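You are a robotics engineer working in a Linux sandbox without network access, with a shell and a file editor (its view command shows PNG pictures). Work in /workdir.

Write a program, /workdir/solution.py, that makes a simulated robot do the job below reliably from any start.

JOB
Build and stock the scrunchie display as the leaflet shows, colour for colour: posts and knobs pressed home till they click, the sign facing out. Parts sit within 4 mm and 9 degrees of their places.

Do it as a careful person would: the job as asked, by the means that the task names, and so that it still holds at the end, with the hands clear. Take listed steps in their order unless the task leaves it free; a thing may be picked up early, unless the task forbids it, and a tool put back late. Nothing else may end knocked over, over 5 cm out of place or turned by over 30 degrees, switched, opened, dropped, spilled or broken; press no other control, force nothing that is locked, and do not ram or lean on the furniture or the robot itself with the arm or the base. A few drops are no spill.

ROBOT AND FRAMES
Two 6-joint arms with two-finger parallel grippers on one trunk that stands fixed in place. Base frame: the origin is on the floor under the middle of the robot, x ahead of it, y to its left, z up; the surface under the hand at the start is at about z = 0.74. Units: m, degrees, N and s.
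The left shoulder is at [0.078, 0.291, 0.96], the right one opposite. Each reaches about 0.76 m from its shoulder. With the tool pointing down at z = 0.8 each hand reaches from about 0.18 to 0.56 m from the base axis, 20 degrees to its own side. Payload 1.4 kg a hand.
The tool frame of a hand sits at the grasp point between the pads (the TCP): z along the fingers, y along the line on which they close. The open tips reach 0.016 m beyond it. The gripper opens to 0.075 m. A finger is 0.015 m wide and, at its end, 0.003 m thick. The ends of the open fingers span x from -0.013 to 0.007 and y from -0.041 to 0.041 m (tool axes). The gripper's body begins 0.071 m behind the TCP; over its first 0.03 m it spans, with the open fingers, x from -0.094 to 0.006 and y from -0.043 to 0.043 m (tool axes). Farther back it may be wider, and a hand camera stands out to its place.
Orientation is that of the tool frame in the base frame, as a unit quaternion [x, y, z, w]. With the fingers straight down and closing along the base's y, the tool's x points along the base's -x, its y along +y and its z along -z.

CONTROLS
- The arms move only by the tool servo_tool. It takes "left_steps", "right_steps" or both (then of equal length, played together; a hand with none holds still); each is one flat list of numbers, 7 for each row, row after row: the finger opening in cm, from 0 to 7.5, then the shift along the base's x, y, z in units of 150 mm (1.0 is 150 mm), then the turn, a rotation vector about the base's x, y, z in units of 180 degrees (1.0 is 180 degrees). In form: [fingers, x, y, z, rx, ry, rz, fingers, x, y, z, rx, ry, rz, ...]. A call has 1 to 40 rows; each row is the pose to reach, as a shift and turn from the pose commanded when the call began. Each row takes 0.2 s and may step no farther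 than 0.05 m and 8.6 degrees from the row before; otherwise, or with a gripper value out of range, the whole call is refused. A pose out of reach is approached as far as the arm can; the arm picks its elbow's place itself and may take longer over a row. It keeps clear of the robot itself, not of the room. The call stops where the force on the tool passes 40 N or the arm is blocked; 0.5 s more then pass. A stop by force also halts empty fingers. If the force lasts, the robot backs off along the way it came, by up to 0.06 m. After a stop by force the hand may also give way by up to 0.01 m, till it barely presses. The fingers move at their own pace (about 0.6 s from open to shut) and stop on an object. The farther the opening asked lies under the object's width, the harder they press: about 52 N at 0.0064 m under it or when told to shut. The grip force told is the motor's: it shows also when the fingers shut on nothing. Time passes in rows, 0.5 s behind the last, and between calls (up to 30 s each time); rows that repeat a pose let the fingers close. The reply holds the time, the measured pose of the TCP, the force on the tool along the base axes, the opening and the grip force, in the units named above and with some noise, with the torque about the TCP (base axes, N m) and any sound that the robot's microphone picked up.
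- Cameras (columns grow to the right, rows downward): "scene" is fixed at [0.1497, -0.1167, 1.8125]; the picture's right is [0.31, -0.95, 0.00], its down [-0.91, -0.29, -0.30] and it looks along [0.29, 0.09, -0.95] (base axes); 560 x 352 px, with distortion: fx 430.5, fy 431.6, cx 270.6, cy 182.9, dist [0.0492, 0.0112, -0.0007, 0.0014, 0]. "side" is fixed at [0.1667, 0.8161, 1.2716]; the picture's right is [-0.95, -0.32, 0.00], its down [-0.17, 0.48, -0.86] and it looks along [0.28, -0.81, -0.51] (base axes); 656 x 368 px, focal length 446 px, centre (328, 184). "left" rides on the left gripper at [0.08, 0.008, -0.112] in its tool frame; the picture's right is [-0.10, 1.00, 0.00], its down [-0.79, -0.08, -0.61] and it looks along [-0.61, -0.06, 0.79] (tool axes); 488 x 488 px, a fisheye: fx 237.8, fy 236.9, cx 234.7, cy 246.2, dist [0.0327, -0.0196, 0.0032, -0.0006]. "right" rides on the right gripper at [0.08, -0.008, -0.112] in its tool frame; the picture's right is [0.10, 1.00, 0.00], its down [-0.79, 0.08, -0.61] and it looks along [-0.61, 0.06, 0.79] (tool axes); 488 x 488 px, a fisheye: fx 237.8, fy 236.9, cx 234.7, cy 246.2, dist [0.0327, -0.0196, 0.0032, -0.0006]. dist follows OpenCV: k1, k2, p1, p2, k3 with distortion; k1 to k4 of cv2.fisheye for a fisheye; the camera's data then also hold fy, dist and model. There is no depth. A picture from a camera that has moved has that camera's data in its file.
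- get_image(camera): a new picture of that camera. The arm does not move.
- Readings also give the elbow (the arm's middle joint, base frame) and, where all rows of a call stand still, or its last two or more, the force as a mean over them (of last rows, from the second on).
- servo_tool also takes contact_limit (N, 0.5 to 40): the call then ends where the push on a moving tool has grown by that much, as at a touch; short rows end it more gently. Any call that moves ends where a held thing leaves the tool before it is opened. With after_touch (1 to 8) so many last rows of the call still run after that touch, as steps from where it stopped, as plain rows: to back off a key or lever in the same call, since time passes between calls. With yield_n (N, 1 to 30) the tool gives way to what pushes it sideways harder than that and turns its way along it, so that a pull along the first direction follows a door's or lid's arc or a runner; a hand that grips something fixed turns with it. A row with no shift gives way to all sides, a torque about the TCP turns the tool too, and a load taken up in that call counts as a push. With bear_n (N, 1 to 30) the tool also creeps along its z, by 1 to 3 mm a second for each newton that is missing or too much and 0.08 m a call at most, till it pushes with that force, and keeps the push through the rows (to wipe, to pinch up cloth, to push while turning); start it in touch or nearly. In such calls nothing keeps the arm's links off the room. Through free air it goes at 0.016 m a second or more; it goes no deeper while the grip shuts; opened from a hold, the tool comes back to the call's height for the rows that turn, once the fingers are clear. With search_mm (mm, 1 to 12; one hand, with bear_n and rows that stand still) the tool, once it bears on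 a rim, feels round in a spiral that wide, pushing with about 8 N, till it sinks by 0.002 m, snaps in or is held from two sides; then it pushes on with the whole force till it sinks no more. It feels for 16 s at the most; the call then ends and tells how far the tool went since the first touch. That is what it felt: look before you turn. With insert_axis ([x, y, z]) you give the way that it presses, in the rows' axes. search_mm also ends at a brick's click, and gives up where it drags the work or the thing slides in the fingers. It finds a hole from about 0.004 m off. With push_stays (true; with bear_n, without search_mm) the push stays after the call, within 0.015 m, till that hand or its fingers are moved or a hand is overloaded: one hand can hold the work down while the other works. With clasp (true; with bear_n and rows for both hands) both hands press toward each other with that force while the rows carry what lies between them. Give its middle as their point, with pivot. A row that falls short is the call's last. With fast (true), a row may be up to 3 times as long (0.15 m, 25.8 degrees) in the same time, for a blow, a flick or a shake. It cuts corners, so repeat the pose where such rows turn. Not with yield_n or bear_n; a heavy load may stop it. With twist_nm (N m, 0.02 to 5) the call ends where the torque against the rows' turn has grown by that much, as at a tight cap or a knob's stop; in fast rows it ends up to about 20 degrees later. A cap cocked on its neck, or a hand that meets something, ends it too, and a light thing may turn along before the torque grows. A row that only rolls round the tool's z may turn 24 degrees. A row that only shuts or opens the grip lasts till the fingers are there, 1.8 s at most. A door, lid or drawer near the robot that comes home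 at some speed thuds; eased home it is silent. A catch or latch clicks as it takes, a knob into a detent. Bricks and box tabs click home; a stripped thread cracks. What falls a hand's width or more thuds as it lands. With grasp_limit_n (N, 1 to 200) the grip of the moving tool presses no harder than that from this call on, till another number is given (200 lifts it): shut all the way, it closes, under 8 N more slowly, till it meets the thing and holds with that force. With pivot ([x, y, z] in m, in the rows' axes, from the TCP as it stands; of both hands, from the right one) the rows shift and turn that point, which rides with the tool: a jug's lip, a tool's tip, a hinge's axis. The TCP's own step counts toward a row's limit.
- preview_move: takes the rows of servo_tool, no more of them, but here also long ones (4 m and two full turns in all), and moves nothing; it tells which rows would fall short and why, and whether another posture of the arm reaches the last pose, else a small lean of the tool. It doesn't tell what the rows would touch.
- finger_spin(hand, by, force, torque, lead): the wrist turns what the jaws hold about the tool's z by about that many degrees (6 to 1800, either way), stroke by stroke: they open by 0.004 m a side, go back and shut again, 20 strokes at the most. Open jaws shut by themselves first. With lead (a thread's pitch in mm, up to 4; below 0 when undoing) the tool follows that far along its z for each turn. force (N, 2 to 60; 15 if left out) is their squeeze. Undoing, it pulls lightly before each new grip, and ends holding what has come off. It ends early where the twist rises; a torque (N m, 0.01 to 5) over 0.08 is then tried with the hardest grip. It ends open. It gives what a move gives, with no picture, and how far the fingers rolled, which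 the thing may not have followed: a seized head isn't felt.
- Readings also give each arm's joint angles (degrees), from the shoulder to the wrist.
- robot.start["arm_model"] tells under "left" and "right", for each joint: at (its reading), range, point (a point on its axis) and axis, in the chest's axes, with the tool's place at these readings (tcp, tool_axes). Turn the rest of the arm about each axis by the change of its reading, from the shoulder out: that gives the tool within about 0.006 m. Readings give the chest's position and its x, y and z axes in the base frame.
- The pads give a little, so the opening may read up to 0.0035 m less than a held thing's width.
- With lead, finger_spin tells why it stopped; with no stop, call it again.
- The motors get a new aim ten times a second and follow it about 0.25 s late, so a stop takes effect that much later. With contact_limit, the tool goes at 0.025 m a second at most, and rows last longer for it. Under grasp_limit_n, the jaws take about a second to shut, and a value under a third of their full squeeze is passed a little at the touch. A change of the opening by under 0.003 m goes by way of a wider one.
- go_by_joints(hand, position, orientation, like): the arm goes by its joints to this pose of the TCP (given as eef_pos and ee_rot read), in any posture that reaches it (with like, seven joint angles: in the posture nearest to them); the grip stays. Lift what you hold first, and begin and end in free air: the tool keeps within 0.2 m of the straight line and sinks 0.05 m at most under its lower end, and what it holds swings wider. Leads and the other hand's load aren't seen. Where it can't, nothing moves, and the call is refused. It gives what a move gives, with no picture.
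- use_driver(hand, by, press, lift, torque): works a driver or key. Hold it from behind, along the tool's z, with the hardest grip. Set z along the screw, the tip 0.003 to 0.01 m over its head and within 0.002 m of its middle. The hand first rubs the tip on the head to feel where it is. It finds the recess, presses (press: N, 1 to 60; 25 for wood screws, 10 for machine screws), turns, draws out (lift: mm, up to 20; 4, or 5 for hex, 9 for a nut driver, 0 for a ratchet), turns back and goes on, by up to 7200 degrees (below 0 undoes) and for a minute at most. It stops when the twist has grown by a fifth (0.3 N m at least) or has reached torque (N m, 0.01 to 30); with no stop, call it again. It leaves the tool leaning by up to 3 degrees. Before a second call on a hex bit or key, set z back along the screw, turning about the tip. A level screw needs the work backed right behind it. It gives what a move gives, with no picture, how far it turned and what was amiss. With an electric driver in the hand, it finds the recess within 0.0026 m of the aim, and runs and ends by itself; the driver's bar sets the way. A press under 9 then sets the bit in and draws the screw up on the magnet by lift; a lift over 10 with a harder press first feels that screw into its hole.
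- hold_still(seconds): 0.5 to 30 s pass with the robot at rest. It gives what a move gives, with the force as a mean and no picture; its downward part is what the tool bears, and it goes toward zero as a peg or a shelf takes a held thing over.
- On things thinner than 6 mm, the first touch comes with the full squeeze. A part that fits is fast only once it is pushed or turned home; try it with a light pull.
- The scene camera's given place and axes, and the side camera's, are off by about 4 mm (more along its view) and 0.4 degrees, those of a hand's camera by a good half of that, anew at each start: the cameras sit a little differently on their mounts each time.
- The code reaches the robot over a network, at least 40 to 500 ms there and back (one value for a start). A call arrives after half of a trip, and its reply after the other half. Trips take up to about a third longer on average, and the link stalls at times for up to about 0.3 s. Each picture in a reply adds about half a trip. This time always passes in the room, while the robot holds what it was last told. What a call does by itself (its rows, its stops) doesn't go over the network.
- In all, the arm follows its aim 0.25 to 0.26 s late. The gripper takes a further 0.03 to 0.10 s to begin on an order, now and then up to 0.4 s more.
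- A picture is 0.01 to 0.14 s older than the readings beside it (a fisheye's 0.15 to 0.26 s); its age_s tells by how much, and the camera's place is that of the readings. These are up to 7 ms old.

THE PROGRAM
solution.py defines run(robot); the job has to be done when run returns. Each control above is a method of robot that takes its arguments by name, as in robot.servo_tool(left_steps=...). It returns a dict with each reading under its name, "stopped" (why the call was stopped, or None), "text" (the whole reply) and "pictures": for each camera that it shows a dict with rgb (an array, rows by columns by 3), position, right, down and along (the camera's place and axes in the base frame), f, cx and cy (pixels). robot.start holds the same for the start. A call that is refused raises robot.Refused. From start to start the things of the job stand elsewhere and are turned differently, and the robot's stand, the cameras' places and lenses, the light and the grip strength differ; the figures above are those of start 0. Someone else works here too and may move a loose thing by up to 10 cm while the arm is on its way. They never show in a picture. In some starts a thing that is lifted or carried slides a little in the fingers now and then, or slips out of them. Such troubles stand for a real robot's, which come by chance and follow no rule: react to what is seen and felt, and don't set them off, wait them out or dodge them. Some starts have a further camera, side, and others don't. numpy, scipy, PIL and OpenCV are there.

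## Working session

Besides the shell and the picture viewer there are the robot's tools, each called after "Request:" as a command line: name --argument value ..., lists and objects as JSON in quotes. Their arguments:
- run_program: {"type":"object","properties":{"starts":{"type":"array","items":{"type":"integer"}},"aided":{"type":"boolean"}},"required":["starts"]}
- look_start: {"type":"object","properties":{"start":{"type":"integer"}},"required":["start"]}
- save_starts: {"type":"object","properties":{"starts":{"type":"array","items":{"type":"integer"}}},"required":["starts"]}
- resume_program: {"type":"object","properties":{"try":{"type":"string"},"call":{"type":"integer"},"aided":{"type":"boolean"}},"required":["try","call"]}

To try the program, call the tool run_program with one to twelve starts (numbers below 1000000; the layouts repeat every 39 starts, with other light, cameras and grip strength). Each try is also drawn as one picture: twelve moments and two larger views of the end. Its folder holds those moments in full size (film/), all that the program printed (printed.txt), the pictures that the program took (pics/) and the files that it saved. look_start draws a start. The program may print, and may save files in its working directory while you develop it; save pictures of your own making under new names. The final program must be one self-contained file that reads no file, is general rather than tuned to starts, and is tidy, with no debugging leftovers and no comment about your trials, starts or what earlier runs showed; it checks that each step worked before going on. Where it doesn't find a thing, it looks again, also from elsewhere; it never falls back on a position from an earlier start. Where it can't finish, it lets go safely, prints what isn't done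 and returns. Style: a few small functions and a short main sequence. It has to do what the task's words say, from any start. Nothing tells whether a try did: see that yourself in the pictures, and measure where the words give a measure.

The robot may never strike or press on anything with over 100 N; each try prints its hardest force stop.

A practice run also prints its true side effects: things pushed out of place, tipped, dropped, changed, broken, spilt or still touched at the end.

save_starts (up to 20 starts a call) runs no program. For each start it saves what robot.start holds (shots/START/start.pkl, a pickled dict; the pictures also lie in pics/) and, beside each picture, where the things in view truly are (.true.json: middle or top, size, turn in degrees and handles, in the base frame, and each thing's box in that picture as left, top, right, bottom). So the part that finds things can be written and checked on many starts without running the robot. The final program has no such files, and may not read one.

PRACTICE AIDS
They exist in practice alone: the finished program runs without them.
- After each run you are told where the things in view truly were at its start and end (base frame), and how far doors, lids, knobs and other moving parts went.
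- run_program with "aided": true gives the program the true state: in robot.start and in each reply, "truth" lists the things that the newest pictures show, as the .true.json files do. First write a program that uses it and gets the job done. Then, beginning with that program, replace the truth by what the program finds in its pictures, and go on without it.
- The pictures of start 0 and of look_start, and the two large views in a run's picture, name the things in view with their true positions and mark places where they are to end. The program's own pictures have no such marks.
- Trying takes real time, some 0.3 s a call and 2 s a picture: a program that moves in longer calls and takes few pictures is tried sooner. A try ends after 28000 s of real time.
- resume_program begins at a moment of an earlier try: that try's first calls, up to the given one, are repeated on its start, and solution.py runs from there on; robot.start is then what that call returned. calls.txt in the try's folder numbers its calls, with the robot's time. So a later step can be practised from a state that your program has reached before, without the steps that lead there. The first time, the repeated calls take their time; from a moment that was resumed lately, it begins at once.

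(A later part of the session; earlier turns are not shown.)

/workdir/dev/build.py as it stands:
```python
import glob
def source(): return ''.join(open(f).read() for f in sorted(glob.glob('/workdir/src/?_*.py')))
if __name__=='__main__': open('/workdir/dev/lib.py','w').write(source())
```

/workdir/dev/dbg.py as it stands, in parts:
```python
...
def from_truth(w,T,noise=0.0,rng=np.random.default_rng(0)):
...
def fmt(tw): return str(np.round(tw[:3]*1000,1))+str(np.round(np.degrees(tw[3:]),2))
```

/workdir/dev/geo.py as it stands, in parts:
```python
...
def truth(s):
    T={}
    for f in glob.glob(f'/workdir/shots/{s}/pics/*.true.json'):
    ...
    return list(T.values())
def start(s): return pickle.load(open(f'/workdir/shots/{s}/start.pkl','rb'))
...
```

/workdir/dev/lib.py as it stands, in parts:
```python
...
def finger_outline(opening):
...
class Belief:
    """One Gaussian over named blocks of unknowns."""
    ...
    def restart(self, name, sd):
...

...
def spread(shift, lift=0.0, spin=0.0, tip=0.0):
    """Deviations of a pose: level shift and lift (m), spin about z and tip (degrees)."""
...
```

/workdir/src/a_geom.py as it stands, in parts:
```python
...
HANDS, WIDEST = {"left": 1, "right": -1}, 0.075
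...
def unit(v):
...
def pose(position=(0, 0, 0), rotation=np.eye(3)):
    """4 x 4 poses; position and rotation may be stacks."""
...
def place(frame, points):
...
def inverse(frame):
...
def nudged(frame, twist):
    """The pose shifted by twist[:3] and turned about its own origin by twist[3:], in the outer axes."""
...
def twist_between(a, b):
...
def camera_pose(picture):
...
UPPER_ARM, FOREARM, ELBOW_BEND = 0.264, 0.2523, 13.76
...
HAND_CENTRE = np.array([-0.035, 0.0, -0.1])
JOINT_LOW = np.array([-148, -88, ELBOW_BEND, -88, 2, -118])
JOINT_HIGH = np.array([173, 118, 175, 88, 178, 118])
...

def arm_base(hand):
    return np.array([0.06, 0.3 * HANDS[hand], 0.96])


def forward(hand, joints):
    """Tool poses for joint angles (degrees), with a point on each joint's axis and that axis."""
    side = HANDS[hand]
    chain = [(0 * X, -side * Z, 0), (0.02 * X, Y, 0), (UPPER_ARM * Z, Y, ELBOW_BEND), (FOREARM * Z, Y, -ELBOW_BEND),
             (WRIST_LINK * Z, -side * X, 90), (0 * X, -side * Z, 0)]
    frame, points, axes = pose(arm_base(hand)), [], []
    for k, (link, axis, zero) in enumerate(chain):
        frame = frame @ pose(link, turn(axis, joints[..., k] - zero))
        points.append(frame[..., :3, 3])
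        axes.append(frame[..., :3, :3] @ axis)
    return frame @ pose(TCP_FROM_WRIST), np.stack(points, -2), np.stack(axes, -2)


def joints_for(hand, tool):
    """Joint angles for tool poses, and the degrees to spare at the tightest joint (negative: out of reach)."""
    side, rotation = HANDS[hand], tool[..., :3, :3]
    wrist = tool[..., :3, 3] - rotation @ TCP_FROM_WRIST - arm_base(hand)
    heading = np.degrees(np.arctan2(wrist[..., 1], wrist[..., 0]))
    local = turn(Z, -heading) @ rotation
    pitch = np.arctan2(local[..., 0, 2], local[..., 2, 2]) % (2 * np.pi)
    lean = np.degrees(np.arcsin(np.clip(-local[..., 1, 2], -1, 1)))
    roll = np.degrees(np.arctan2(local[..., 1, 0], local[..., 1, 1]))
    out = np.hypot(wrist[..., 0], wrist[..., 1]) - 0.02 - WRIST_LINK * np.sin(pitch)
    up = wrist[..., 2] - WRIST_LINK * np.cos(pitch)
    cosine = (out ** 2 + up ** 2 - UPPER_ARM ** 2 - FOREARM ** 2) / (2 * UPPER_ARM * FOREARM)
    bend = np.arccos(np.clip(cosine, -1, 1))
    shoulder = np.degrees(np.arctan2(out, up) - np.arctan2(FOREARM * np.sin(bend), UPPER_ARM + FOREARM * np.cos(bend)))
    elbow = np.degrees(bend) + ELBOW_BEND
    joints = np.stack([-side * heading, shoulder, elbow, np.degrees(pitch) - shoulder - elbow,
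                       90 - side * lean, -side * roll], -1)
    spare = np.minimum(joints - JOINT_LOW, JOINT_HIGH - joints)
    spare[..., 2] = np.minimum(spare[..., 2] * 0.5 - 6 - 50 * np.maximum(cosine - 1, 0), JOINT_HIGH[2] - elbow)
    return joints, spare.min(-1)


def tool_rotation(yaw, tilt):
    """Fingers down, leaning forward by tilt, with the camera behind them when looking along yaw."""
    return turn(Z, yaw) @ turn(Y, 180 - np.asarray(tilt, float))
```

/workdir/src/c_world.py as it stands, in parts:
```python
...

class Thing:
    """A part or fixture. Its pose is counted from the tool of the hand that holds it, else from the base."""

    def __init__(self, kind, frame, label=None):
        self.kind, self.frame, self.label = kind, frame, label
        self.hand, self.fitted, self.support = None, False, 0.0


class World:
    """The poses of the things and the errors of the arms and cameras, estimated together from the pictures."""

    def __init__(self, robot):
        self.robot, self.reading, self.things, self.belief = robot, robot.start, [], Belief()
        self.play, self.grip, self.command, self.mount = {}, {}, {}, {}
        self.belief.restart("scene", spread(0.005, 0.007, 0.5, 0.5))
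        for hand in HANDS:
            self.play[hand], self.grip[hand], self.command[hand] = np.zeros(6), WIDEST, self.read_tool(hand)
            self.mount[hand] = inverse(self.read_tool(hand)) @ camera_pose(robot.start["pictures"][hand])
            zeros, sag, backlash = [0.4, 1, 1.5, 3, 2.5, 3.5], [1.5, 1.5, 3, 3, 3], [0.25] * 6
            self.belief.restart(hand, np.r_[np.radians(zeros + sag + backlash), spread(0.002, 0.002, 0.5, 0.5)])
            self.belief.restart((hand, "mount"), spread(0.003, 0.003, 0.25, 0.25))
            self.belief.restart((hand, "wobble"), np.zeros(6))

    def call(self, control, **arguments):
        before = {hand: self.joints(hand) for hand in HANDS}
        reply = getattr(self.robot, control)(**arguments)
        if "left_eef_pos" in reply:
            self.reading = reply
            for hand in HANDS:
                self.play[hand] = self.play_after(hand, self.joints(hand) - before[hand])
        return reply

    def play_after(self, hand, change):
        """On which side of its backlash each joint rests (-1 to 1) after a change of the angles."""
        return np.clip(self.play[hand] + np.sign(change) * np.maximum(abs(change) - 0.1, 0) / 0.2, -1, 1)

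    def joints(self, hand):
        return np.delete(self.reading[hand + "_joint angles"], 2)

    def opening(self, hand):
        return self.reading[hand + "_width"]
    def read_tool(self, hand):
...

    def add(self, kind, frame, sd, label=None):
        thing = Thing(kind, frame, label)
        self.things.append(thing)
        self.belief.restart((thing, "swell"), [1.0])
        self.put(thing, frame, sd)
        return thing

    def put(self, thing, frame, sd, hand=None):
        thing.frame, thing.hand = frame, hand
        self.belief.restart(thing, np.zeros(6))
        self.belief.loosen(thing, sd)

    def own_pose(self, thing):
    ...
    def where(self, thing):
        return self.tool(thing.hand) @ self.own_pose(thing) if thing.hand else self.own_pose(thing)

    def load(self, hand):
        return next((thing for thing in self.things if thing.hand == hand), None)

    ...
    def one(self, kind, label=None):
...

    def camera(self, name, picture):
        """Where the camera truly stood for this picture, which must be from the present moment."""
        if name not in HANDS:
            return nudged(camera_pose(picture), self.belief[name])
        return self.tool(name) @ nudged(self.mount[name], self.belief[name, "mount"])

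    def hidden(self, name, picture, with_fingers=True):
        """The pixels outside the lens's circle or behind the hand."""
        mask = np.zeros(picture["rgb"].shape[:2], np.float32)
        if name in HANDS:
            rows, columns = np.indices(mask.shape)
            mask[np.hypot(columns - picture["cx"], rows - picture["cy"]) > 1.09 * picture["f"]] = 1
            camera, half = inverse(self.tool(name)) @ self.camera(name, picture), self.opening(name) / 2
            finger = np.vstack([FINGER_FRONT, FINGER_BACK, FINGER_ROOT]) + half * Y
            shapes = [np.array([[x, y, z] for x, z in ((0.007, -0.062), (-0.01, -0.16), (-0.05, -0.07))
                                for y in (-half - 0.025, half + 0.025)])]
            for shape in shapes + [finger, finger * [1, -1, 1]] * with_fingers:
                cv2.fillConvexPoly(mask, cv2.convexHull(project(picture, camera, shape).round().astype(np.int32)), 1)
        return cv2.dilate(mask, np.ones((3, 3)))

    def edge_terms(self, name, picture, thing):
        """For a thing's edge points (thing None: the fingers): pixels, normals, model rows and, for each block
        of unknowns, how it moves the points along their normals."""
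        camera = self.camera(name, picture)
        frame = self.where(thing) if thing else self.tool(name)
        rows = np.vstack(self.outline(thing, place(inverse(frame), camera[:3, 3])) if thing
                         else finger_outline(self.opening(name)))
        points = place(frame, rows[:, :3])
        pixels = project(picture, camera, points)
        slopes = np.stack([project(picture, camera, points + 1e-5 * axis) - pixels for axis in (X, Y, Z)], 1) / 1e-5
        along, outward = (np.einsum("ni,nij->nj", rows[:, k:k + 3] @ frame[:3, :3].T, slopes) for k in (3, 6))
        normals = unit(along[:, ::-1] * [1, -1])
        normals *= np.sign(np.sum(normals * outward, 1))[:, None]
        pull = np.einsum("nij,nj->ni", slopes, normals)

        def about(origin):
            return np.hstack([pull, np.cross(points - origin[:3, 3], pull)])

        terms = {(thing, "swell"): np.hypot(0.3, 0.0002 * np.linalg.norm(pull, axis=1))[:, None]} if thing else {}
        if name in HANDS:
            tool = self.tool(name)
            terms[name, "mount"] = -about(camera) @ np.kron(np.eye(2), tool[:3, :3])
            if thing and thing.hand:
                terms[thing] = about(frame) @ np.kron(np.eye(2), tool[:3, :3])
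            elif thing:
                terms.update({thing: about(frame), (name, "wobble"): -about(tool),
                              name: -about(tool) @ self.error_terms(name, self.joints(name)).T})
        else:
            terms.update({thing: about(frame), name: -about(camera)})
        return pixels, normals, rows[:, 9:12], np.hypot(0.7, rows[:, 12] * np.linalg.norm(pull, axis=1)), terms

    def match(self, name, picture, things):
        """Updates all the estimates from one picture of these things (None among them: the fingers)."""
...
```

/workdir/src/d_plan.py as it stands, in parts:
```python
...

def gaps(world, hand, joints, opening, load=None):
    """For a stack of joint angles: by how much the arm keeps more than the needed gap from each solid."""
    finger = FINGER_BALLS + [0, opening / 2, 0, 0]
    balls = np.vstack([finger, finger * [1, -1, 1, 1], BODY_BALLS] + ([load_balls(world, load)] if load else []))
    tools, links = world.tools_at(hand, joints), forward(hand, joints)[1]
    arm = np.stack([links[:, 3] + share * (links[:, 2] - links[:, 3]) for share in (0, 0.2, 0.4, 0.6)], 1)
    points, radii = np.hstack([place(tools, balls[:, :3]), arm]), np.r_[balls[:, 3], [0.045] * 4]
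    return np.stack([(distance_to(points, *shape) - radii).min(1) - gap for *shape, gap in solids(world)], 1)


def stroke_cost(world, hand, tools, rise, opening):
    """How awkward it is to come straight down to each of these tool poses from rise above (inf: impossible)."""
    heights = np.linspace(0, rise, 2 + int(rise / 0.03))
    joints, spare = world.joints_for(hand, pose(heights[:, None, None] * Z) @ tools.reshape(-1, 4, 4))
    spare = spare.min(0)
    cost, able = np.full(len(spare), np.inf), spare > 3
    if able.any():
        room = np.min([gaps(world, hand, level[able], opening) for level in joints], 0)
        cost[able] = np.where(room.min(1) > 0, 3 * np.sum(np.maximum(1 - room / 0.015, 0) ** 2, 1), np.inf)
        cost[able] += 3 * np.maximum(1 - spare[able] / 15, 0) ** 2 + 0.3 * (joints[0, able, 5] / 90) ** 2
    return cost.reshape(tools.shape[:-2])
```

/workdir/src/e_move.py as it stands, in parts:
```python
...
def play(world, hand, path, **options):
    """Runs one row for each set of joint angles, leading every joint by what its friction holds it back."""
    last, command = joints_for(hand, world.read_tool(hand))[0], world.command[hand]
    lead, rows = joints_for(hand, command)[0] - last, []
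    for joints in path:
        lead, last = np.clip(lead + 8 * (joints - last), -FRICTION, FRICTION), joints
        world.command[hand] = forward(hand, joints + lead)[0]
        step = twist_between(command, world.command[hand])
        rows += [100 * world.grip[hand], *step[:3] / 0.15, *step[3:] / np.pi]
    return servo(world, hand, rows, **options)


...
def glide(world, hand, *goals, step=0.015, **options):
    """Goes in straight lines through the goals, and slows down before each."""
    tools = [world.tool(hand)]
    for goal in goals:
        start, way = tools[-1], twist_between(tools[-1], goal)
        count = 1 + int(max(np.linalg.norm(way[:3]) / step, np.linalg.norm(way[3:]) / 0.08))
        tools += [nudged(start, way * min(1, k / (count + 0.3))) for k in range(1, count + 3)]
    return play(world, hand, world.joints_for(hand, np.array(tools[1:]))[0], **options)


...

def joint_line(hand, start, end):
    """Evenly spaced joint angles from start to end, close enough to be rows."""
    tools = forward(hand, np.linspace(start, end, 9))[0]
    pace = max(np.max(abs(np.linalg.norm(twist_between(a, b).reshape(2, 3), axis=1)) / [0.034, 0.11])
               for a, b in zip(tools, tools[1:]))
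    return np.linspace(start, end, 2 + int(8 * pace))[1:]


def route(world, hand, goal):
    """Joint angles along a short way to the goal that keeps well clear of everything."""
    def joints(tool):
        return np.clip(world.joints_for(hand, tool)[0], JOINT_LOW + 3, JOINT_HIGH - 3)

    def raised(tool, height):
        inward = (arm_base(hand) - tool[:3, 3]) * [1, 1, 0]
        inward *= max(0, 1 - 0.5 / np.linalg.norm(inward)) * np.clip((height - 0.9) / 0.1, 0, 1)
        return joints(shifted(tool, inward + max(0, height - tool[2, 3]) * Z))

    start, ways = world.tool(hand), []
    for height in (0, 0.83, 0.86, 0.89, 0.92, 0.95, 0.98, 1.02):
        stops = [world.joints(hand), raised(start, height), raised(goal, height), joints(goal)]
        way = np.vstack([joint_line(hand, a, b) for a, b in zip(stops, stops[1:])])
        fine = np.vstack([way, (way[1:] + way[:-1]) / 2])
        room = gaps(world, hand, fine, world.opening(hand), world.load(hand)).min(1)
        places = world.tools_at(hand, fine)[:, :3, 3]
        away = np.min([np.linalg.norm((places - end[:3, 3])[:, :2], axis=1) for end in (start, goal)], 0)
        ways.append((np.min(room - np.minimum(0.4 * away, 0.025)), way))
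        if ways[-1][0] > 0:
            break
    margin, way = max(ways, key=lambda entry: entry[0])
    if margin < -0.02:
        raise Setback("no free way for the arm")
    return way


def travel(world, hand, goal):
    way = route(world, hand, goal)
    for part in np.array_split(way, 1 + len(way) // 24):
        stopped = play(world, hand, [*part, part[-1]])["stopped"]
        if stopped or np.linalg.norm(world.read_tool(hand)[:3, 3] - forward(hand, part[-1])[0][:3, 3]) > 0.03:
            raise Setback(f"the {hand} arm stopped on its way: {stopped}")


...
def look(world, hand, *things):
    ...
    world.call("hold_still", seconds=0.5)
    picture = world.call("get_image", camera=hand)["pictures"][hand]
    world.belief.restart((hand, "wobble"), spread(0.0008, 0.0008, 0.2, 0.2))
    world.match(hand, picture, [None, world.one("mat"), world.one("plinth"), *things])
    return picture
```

```bash
cd /workdir/dev; export OMP_NUM_THREADS=1; cat > t13.py <<'EOF'
from dbg import *
res=pickle.load(open('/workdir/tmp/cal.pkl','rb'))
def terms(name,q,play,base):
    tool,pts,ax=forward(name,q); J=base[:6]; p=tool[:3,3]; z=np.zeros(3)
    T={'zero':J,'sag':base[6:11],'back':base[11:17],'tool':base[17:],
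       'shift':np.eye(6)[:3],'tiltb':np.array([np.r_[np.cross(a,p-arm_base(name)),a] for a in (X,Y)]),
       'gain':J*np.radians(q)[:,None],'sin':np.vstack([J*np.sin(np.radians(q))[:,None],J*np.cos(np.radians(q))[:,None]]),
       'len':np.array([np.r_[unit(pts[k+1]-pts[k]),z] for k in range(4)]),'rot':np.eye(6)[3:],
       'scale':np.array([np.r_[p[i]*np.eye(3)[j],z] for i in range(3) for j in range(3)]),
       'zerorot':J*[0,0,0,1,1,1],'sagrot':base[6:11]*[0,0,0,1,1,1]}
    return T
for s,(name,rows) in res.items():
    TT=[terms(name,q,pl,b) for q,pl,e,C,b,t in rows]; W=np.r_[1000,1000,1000,[57.3*5]*3]
    y=np.concatenate([r[2]*W for r in rows]); print(s)
    B=['zero','sag','back','tool']
    for extra in ([],['shift'],['tiltb'],['shift','tiltb'],['gain'],['sin'],['len'],['rot'],['scale'],['zerorot'],['shift','len'],['shift','rot'],['shift','gain'],['shift','zerorot'],['shift','tiltb','len'],['shift','tiltb','gain']):
        A=np.vstack([(np.vstack([T[k] for k in B+extra])*W).T for T in TT]); lam=np.eye(A.shape[1])*0.3/0.05
        x=np.linalg.lstsq(np.vstack([A,lam]),np.r_[y,np.zeros(len(lam))],rcond=None)[0]; r=(y-A@x).reshape(-1,6)
        print('  ',extra,(r.std(0)/[1,1,1,5,5,5]).round(2),(x[23:]*1000).round(1))
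        if extra==['shift']: print('      ',np.degrees(x[:17]).round(2),fmt(x[17:23]))
EOF
python t13.py
```

```text
1
   [] [1.68 2.   0.91 0.17 0.31 0.15] []
   ['shift'] [0.43 0.46 0.44 0.09 0.16 0.11] [-11.5   0.2   0.6]
       [ 0.92 -0.35 -0.41 -2.58  1.96 -1.04  1.03  0.31  3.06 -0.07  0.   -0.12 -0.04 -0.01  0.   -0.03 -0.06] [-0.1  1.1 -1.5][ 0.01 -0.08  1.04]
   ['tiltb'] [1.68 2.01 0.9  0.17 0.31 0.15] [ 1.3 -0.6]
   ['shift', 'tiltb'] [0.43 0.43 0.45 0.09 0.16 0.1 ] [-11.5   0.3   0.8  -1.   -4. ]
   ['gain'] [1.13 1.02 1.19 0.14 0.29 0.18] [ 17.7 -12.3 -36.6 -36.3  -3.5   0.1]
   ['sin'] [0.87 1.   1.17 0.14 0.29 0.18] [ 19.8  16.4 -57.4  16.2   3.9  -0.4   2.5  47.7  34.2  64.5  -2.1  -0.6]
   ['len'] [0.7  1.55 0.53 0.11 0.16 0.13] [-11.8   0.6  -0.8   5.5]
   ['rot'] [0.96 1.68 0.68 0.26 0.22 0.13] [ -7.1 -27.2   6.1]
   ['scale'] [0.46 0.35 0.44 0.09 0.16 0.1 ] [ -3.9   7.7  -4.8   0.2  -4.9   1.7 -10.6  -2.1   6.2]
   ['zerorot'] [0.75 1.57 0.82 0.11 0.18 0.13] [  0.5 -17.8 -17.8 -17.8  16.8 -11.3]
   ['shift', 'len'] [0.45 0.39 0.45 0.09 0.16 0.1 ] [-10.3  -0.1   3.   -1.8  -0.5   0.2   1.4]
   ['shift', 'rot'] [0.42 0.4  0.41 0.09 0.16 0.1 ] [-10.8   0.1   1.4  -1.7  -5.7  -1.1]
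   ['shift', 'gain'] [0.38 0.43 0.45 0.09 0.16 0.09] [-10.7  -0.2  -1.2   2.3  -9.   -5.3  -9.3  -3.   -0.2]
   ['shift', 'zerorot'] [0.42 0.37 0.41 0.09 0.16 0.1 ] [-10.3   0.1   1.8   2.4  -3.8  -3.8  -3.8   5.5 -11.7]
   ['shift', 'tiltb', 'len'] [0.45 0.38 0.45 0.09 0.16 0.1 ] [-10.5   0.1   2.8  -0.7  -3.3  -1.7  -0.4   0.2   1.2]
   ['shift', 'tiltb', 'gain'] [0.38 0.4  0.45 0.09 0.16 0.09] [-10.8  -0.   -1.1  -0.8  -3.8   2.4  -8.   -4.9  -9.1  -4.1  -0.2]
3
   [] [2.36 3.57 1.75 0.4  0.35 0.3 ] []
   ['shift'] [0.7  0.77 0.57 0.25 0.21 0.18] [20.6  2.7 -8.7]
       [ -1.09  -1.81   0.69   5.94  -0.74   0.53   2.46  -0.88   7.16 -16.75   0.06  -0.13  -0.05  -0.02  -0.02  -0.18  -0.07] [-0.7  0.8 -2.3][ 0.22 -0.32  0.53]
   ['tiltb'] [2.41 3.44 1.7  0.34 0.38 0.27] [ 11.1 -26.2]
   ['shift', 'tiltb'] [0.72 0.58 0.49 0.12 0.17 0.16] [ 20.8   2.3  -8.5   8.6 -27.2]
   ['gain'] [1.36 2.4  1.66 0.37 0.3  0.47] [-26.7  12.3  29.9   5.2   0.9  -4.3]
   ['sin'] [1.31 2.26 1.62 0.37 0.31 0.47] [-33.6  -9.1   2.7  10.6   7.8  -7.9  -4.4 -21.6 -31.6  -2.4  -3.6   0.2]
   ['len'] [1.36 3.27 1.24 0.32 0.19 0.27] [17.4 -2.4  0.4 -7.3]
   ['rot'] [1.82 3.43 1.74 0.5  0.29 0.3 ] [-6.3 21.5 -2. ]
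   ['scale'] [0.62 0.65 0.59 0.26 0.18 0.17] [  0.4   8.6  -8.2  -5.  -10.9  -8.6  20.1   0.3 -12.8]
   ['zerorot'] [1.56 3.49 1.77 0.32 0.18 0.28] [ -2.5  21.1  21.1  21.1 -25.2   3.1]
   ['shift', 'len'] [0.64 0.6  0.58 0.25 0.19 0.17] [23.6  4.9 -5.2 -6.4 -0.3  0.6  3.1]
   ['shift', 'rot'] [0.64 0.55 0.62 0.14 0.14 0.16] [ 23.8   3.5  -6.8   7.3 -24.5  -4.5]
   ['shift', 'gain'] [0.72 0.72 0.59 0.24 0.2  0.17] [ 21.6   2.9 -10.1   2.5   5.5  -7.2 -11.6  18.3  -0.3]
   ['shift', 'zerorot'] [0.63 0.57 0.58 0.25 0.19 0.17] [23.1  3.  -9.2 -6.4 -6.7 -6.7 -6.7  6.   4.2]
   ['shift', 'tiltb', 'len'] [0.64 0.57 0.48 0.12 0.16 0.16] [ 22.7   3.6  -8.4   7.9 -25.9  -3.8  -0.6   0.1  -0.3]
   ['shift', 'tiltb', 'gain'] [0.72 0.56 0.45 0.12 0.16 0.15] [ 21.6   2.4  -8.7   8.4 -27.1   2.3  12.9  -5.3  -9.6  -0.7   0.1]
```

```bash
cd /workdir; python - <<'EOF'
p='/workdir/src/c_world.py'; s=open(p).read()
a=s.index('class Thing:'); b=s.index('    def add(self')
s=s[:a]+'''class Thing:
    """A part or fixture. Its pose is counted from the tool of the arm that holds it, else from the base."""

    def __init__(self, kind, frame, label=None):
        self.kind, self.frame, self.label = kind, frame, label
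        self.arm, self.fitted, self.support = None, False, 0.0


class Arm:
    """An arm's readings, and where its tool and camera truly are, by the errors estimated so far."""

    def __init__(self, name, belief, start):
        self.name, self.side, self.belief = name, HANDS[name], belief
        self.joints, self.play, self.grip = None, np.zeros(6), WIDEST
        self.read(start)
        self.command, self.mount = self.read_tool, inverse(self.read_tool) @ camera_pose(start["pictures"][name])
        errors = {"zero": np.radians([1.2, 1.2, 1.5, 3, 2.5, 3]), "sag": np.radians([0, 1.5, 1.5, 4, 4, 4]),
                  "backlash": np.radians([0.15] * 6), "base": spread(0.012, 0.008, 0, 0.9), "wobble": np.zeros(6),
                  "tool": spread(0.0015, 0.002, 0.3, 0.3), "mount": spread(0.003, 0.003, 0.25, 0.25)}
        for key, sd in errors.items():
            belief.restart((name, key), sd)

    def read(self, reply):
        self.opening = reply[self.name + "_width"]
        self.read_tool = pose(reply[self.name + "_eef_pos"], Rotation.from_quat(reply[self.name + "_ee_rot"]).as_matrix())
        joints = joints_for(self.side, self.read_tool)[0]
        self.play, self.joints = self.play if self.joints is None else self.play_at(joints), joints

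    def play_at(self, joints):
        """On which side of its backlash each joint will rest (-1 to 1) at these readings."""
        change = joints - self.joints
        return np.clip(self.play + np.sign(change) * np.maximum(abs(change) - 0.1, 0) / 0.2, -1, 1)

    def error(self, key):
        return self.belief[self.name, key]

    def joint_terms(self, joints):
        """The factors by which each kind of error turns the joints away from their readings."""
        tool, points, axes = forward(self.side, joints)
        weight = -np.cross(axes, place(tool, [HAND_CENTRE]) - points)[..., 2]
        return {"zero": 1, "sag": weight, "backlash": self.play_at(joints)}

    def offsets(self, joints):
        return np.degrees(sum(self.error(key) * factor for key, factor in self.joint_terms(joints).items()))

    def frames(self):
        """What stands before and after the ideal arm: its displaced mounting, and its displaced fingers."""
        base = pose(arm_base(self.side))
        return nudged(base, self.error("base")) @ inverse(base), nudged(pose(), self.error("tool"))

    def tools_at(self, joints):
        before, after = self.frames()
        return nudged(before @ forward(self.side, joints + self.offsets(joints))[0] @ after, self.error("wobble"))

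    def joints_for(self, tools):
        """The readings at which the tool truly has these poses, and the degrees that the joints have to spare."""
        before, after = self.frames()
        true, spare = joints_for(self.side, inverse(before) @ nudged(tools, -self.error("wobble")) @ inverse(after))
        joints = true - self.offsets(true - self.offsets(true))
        return joints, np.minimum(spare + 1, spare_of(joints))

    def tool(self):
        return self.tools_at(self.joints)

    def camera(self):
        return self.tool() @ nudged(self.mount, self.error("mount"))

    def tool_terms(self):
        """How each block of unknowns shifts and turns the tool."""
        tool, points, axes = forward(self.side, self.joints + self.offsets(self.joints))
        jacobian = np.hstack([np.cross(axes, tool[:3, 3] - points), axes]).T
        terms = {key: jacobian * factor for key, factor in self.joint_terms(self.joints).items()}
        terms.update(base=np.eye(6), tool=np.kron(np.eye(2), tool[:3, :3]), wobble=np.eye(6))
        terms["base"][:3, 3:] = np.cross(np.eye(3), tool[:3, 3] - arm_base(self.side)).T
        return {(self.name, key): block for key, block in terms.items()}


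class World:
    """The poses of the things and the errors of the arms and cameras, estimated together from the pictures."""

    def __init__(self, robot):
        self.robot, self.things, self.belief = robot, [], Belief()
        self.arms = {name: Arm(name, self.belief, robot.start) for name in HANDS}
        self.belief.restart("scene", spread(0.005, 0.007, 0.5, 0.5))

    def call(self, control, **arguments):
        reply = getattr(self.robot, control)(**arguments)
        if "left_eef_pos" in reply:
            for arm in self.arms.values():
                arm.read(reply)
        return reply

'''+s[b:]
s=s.replace("def put(self, thing, frame, sd, hand=None):\n        thing.frame, thing.hand = frame, hand","def put(self, thing, frame, sd, arm=None):\n        thing.frame, thing.arm = frame, arm")
s=s.replace("return self.tool(thing.hand) @ self.own_pose(thing) if thing.hand else","return thing.arm.tool() @ self.own_pose(thing) if thing.arm else")
s=s.replace("def load(self, hand):","def load(self, arm):").replace("thing.hand == hand","thing.arm is arm").replace("thing.hand","thing.arm")
a=s.index('    def camera(self, name'); b=s.index('    def hidden(')
s=s[:a]+'''    def camera(self, name, picture):
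        """Where the camera truly stood for this picture, which must be from the present moment."""
        return self.arms[name].camera() if name in HANDS else nudged(camera_pose(picture), self.belief[name])

'''+s[b:]
s=s.replace("camera, half = inverse(self.tool(name)) @ self.camera(name, picture), self.opening(name) / 2","arm = self.arms[name]\n            camera, half = inverse(arm.tool()) @ arm.camera(), arm.opening / 2")
s=s.replace("        camera = self.camera(name, picture)\n        frame = self.where(thing) if thing else self.tool(name)","        camera, arm = self.camera(name, picture), self.arms.get(name)\n        frame = self.where(thing) if thing else arm.tool()")
s=s.replace("finger_outline(self.opening(name))","finger_outline(arm.opening)")
s=s.replace("        if name in HANDS:\n            tool = self.tool(name)","        if arm:\n            tool = arm.tool()")
a=s.index('                terms.update({thing: about(frame), (name, "wobble")'); b=s.index('        else:\n            terms.update({thing: about(frame), name')
s=s[:a]+'''                terms.update({thing: about(frame)}, **{})
                terms.update({key: -about(tool) @ block for key, block in arm.tool_terms().items()})
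'''.replace("terms.update({thing: about(frame)}, **{})","terms[thing] = about(frame)")+s[b:]
open(p,'w').write(s)

p='/workdir/src/a_geom.py'; s=open(p).read()
s=s.replace("def arm_base(hand):\n    return np.array([0.06, 0.3 * HANDS[hand], 0.96])","def arm_base(side):\n    return np.array([0.06, 0.3 * side, 0.96])")
s=s.replace("def forward(hand, joints)","def forward(side, joints)").replace("    side = HANDS[hand]\n","").replace("arm_base(hand)","arm_base(side)")
s=s.replace("def joints_for(hand, tool)","def joints_for(side, tool)").replace("side, rotation = HANDS[hand], tool[..., :3, :3]","rotation = tool[..., :3, :3]")
a=s.index("    spare = np.minimum(joints - JOINT_LOW"); b=s.index("def tool_rotation")
s=s[:a]+'''    return joints, spare_of(joints) - 50 * np.maximum(cosine - 1, 0)


def spare_of(joints):
    """Degrees left to the nearest limit; a nearly straight elbow counts as one."""
    spare = np.minimum(joints - JOINT_LOW, JOINT_HIGH - joints)
    return np.minimum(spare.min(-1), (joints[..., 2] - ELBOW_BEND) / 2 - 5)


'''+s[b:]
open(p,'w').write(s)

import re
for f in('d_plan','e_move'):
    p=f'/workdir/src/{f}.py'; s=open(p).read()
    if f=='d_plan': s=s.replace("    arm = np.stack([links","    forearm = np.stack([links").replace("balls[:, :3]), arm])","balls[:, :3]), forearm])")
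    for a,b in [("world.tools_at(hand, ","arm.tools_at("),("world.joints_for(hand, ","arm.joints_for("),("world.read_tool(hand)","arm.read_tool"),("world.tool(hand)","arm.tool()"),
      ("world.command[hand]","arm.command"),("world.grip[hand]","arm.grip"),("world.joints(hand)","arm.joints"),("world.opening(hand)","arm.opening"),("forward(hand,","forward(arm.side,"),
      ("joints_for(hand,","joints_for(arm.side,"),("arm_base(hand)","arm_base(arm.side)"),("HANDS[hand]","arm.side"),("world, hand","world, arm"),("world.load(hand)","world.load(arm)"),
      ("thing.hand","thing.arm"),("{hand + ","{arm.name + "),("the {hand} arm","the {arm.name} arm"),("joint_line(hand","joint_line(arm"),("camera=hand)[\"pictures\"][hand]","camera=arm.name)[\"pictures\"][arm.name]"),
      ("((hand, \"wobble\")","((arm.name, \"wobble\")"),("world.match(hand,","world.match(arm.name,"),("joints_for(arm.side, arm.read_tool)[0]","arm.joints")]:
        s=s.replace(a,b)
    open(p,'w').write(s)
EOF
grep -n "hand" src/d_plan.py src/e_move.py; cd dev; python build.py; export OMP_NUM_THREADS=1; cat > t14.py <<'EOF'
from dbg import *
import sys
for d in sorted(glob.glob('../runs/009*'))+sorted(glob.glob('../runs/010*')):
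    st,out=pickle.load(open(d+'/survey.pkl','rb')); s=int(d.split('start')[1])%39
    class F: start=st
    w=World(F); from_truth(w,geo.truth(s),0.004); mat,pl=w.one('mat'),w.one('plinth'); print(s); inn=[]
    for k,(name,pic,rd,play,T) in enumerate(out):
        if name=='scene': w.match(name,pic,[mat,pl]); continue
        arm=w.arms[name]; arm.read(rd); arm.play=play[name]
        w.belief.restart((name,'wobble'),spread(0.0007,0.0007,0.15,0.15)); a=inverse(w.where(pl))@arm.tool(); w.match(name,pic,[None,mat,pl])
        tw=twist_between(a,inverse(w.where(pl))@arm.tool()); inn.append((np.linalg.norm(tw[:3])*1000,np.degrees(np.linalg.norm(tw[3:])),pl.support))
    print(np.array(inn).T.round(1)); print('  base',fmt(arm.error('base')),'zero',np.degrees(arm.error('zero')).round(1),'sag',np.degrees(arm.error('sag')).round(1),'bl',np.degrees(arm.error('backlash')).round(2),'tool',fmt(arm.error('tool')))
    T=arm.tool(); print('  inv',fmt(twist_between(T,arm.tools_at(arm.joints_for(T)[0]))))
for s in range(40):
    class F: start=geo.start(s)
    for name in HANDS:
        w=World(F); from_truth(w,geo.truth(s),0.004); mat,pl=w.one('mat'),w.one('plinth'); pic=F.start['pictures'][name]
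        parts,sup,clear=w.match(name,pic,[None,mat,pl]); n=len(parts[0][0])
        r=(round(sup[:n].mean(),2),round(mat.support,2),round(pl.support,2))
        if min(r)<0.55: print(s,name,r)
EOF
python t14.py | sed 's/np.float64//g'
```

```text
src/d_plan.py:37:    """All that is in the way, each with the gap that the hand must keep from it."""
src/e_move.py:109:    """Takes a picture with the hand's camera and refines the estimates of these things and of the arm."""
0
[[3.1 1.8 0.4 3.4 4.9 1.9]
 [2.4 0.7 0.5 0.9 0.3 0.1]
 [0.8 0.7 0.8 0.8 0.7 0.8]]
  base [-2.5 -1.9  0.6][-0.44 -0.54  0.  ] zero [-0.1  0.1 -0.2 -0.3 -0.2  0.7] sag [ 0.   0.6  0.1 -0.5 -0.1 -0. ] bl [-0.04 -0.07  0.04  0.02 -0.02  0.01] tool [ 0.3  0.2 -0.3][ 0.08 -0.03  0.  ]
  inv [-0.  -0.  -0.1][-0.  0. -0.]
1
[[4.7 1.8 0.9 8.1]
 [4.1 0.2 0.3 4.1]
 [0.9 0.8 0.8 0.8]]
  base [-6.7  1.3 -0.9][ 0.03 -0.16  0.  ] zero [-0.1 -0.3 -0.4 -1.4  0.5  3. ] sag [ 0.  -0.2 -0.1 -0.1  0.  -0. ] bl [-0.   -0.    0.   -0.    0.    0.01] tool [ 0.1  0.  -0. ][-0.   -0.03  0.03]
  inv [0. 0. 0.][ 0. -0.  0.]
2
[[2.  3.4 1.4 3.4 4.6 2.6]
 [5.  0.3 0.3 2.6 0.2 0.2]
 [0.9 0.8 0.9 0.8 0.8 0.9]]
  base [-2.1 -2.2  1.2][-0.3  -0.53  0.  ] zero [ 0.2  0.4 -0.3 -0.3  0.5  2.8] sag [ 0.   0.4  0.  -1.   0.1 -0. ] bl [-0.   -0.05  0.06 -0.   -0.04 -0.04] tool [ 0.1  0.7 -0.4][ 0.01 -0.04  0.01]
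  inv [0. 0. 0.][ 0. -0.  0.]
3
[[2.8 3.8 1.6 4.2 3.8 1. ]
 [3.1 0.5 0.3 5.7 0.7 0.2]
 [0.9 0.8 0.9 0.8 0.8 0.9]]
  base [21.8 -1.2  2.9][ 0.04 -0.61  0.  ] zero [-0.5  0.5  1.4  4.1 -1.1  0.5] sag [ 0.   0.3  0.5  0.3 -0.3  0. ] bl [-0.03 -0.04  0.07 -0.04 -0.02  0.01] tool [-0.4  0.1 -0.3][ 0.04 -0.03  0.  ]
  inv [-0. -0. -0.][-0.  0. -0.]
1
[[8.4 1.7 1.7 0.7 1.6 0.4 2.2 0.9 0.9 1.6 0.8 0.7 0.8 1.4 0.7 0.8 0.6 0.2 0.7 0.6 0.5 0.5 0.6 0.5]
 [4.6 0.2 0.5 0.2 0.2 0.2 0.2 0.2 0.1 0.3 0.2 0.1 0.2 0.2 0.1 0.1 0.2 0.1 0.1 0.1 0.2 0.1 0.1 0.1]
 [0.7 0.9 0.7 0.9 0.9 0.8 0.9 0.9 0.9 0.9 0.9 0.8 0.8 0.9 0.9 0.8 0.8 0.7 0.7 0.8 0.7 0.7 0.7 0.8]]
  base [-16.4  -1.5   0.5][-0.07 -0.23  0.  ] zero [ 0.5 -0.1 -0.4 -2.6  1.9 -2.1] sag [ 0.   1.   0.4  3.   2.2 -0. ] bl [-0.11 -0.03 -0.    0.01 -0.05 -0.05] tool [ 0.1  0.3 -1. ][ 0.04 -0.09  0.01]
  inv [0. 0. 0.][ 0. -0. -0.]
3
[[9.7 5.  1.6 3.2 1.9 1.  1.  0.6 2.1 1.5 0.7 0.8 2.8 0.7 1.  0.9 0.3 1.1 1.1 1.  1.4 1.  0.8 1.2]
 [6.  0.6 0.1 1.3 0.4 0.3 0.1 0.1 0.2 0.2 0.1 0.1 0.4 0.1 0.2 0.1 0.2 0.3 0.1 0.2 0.2 0.3 0.2 0.1]
 [0.7 0.8 0.8 0.8 0.9 0.9 0.8 0.8 0.7 0.7 0.8 0.8 0.5 0.8 0.7 0.7 0.9 0.8 0.7 0.9 0.7 0.8 0.9 0.7]]
  base [21.3 -2.6 -7.3][ 0.56 -1.46  0.  ] zero [-0.4  0.   0.7  5.6 -1.   1.1] sag [0.  1.8 0.4 4.5 2.1 0. ] bl [-0.11 -0.01  0.01 -0.01 -0.06 -0.05] tool [-0.2  0.6 -0.8][ 0.22 -0.15 -0.01]
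  inv [ 0.3 -0.4  0. ][ 0.    0.   -0.07]
6 left ((0.81), (0.5), (0.84))
27 left ((0.76), (0.44), (0.47))
39 right ((0.83), (0.76), (0.49))
```

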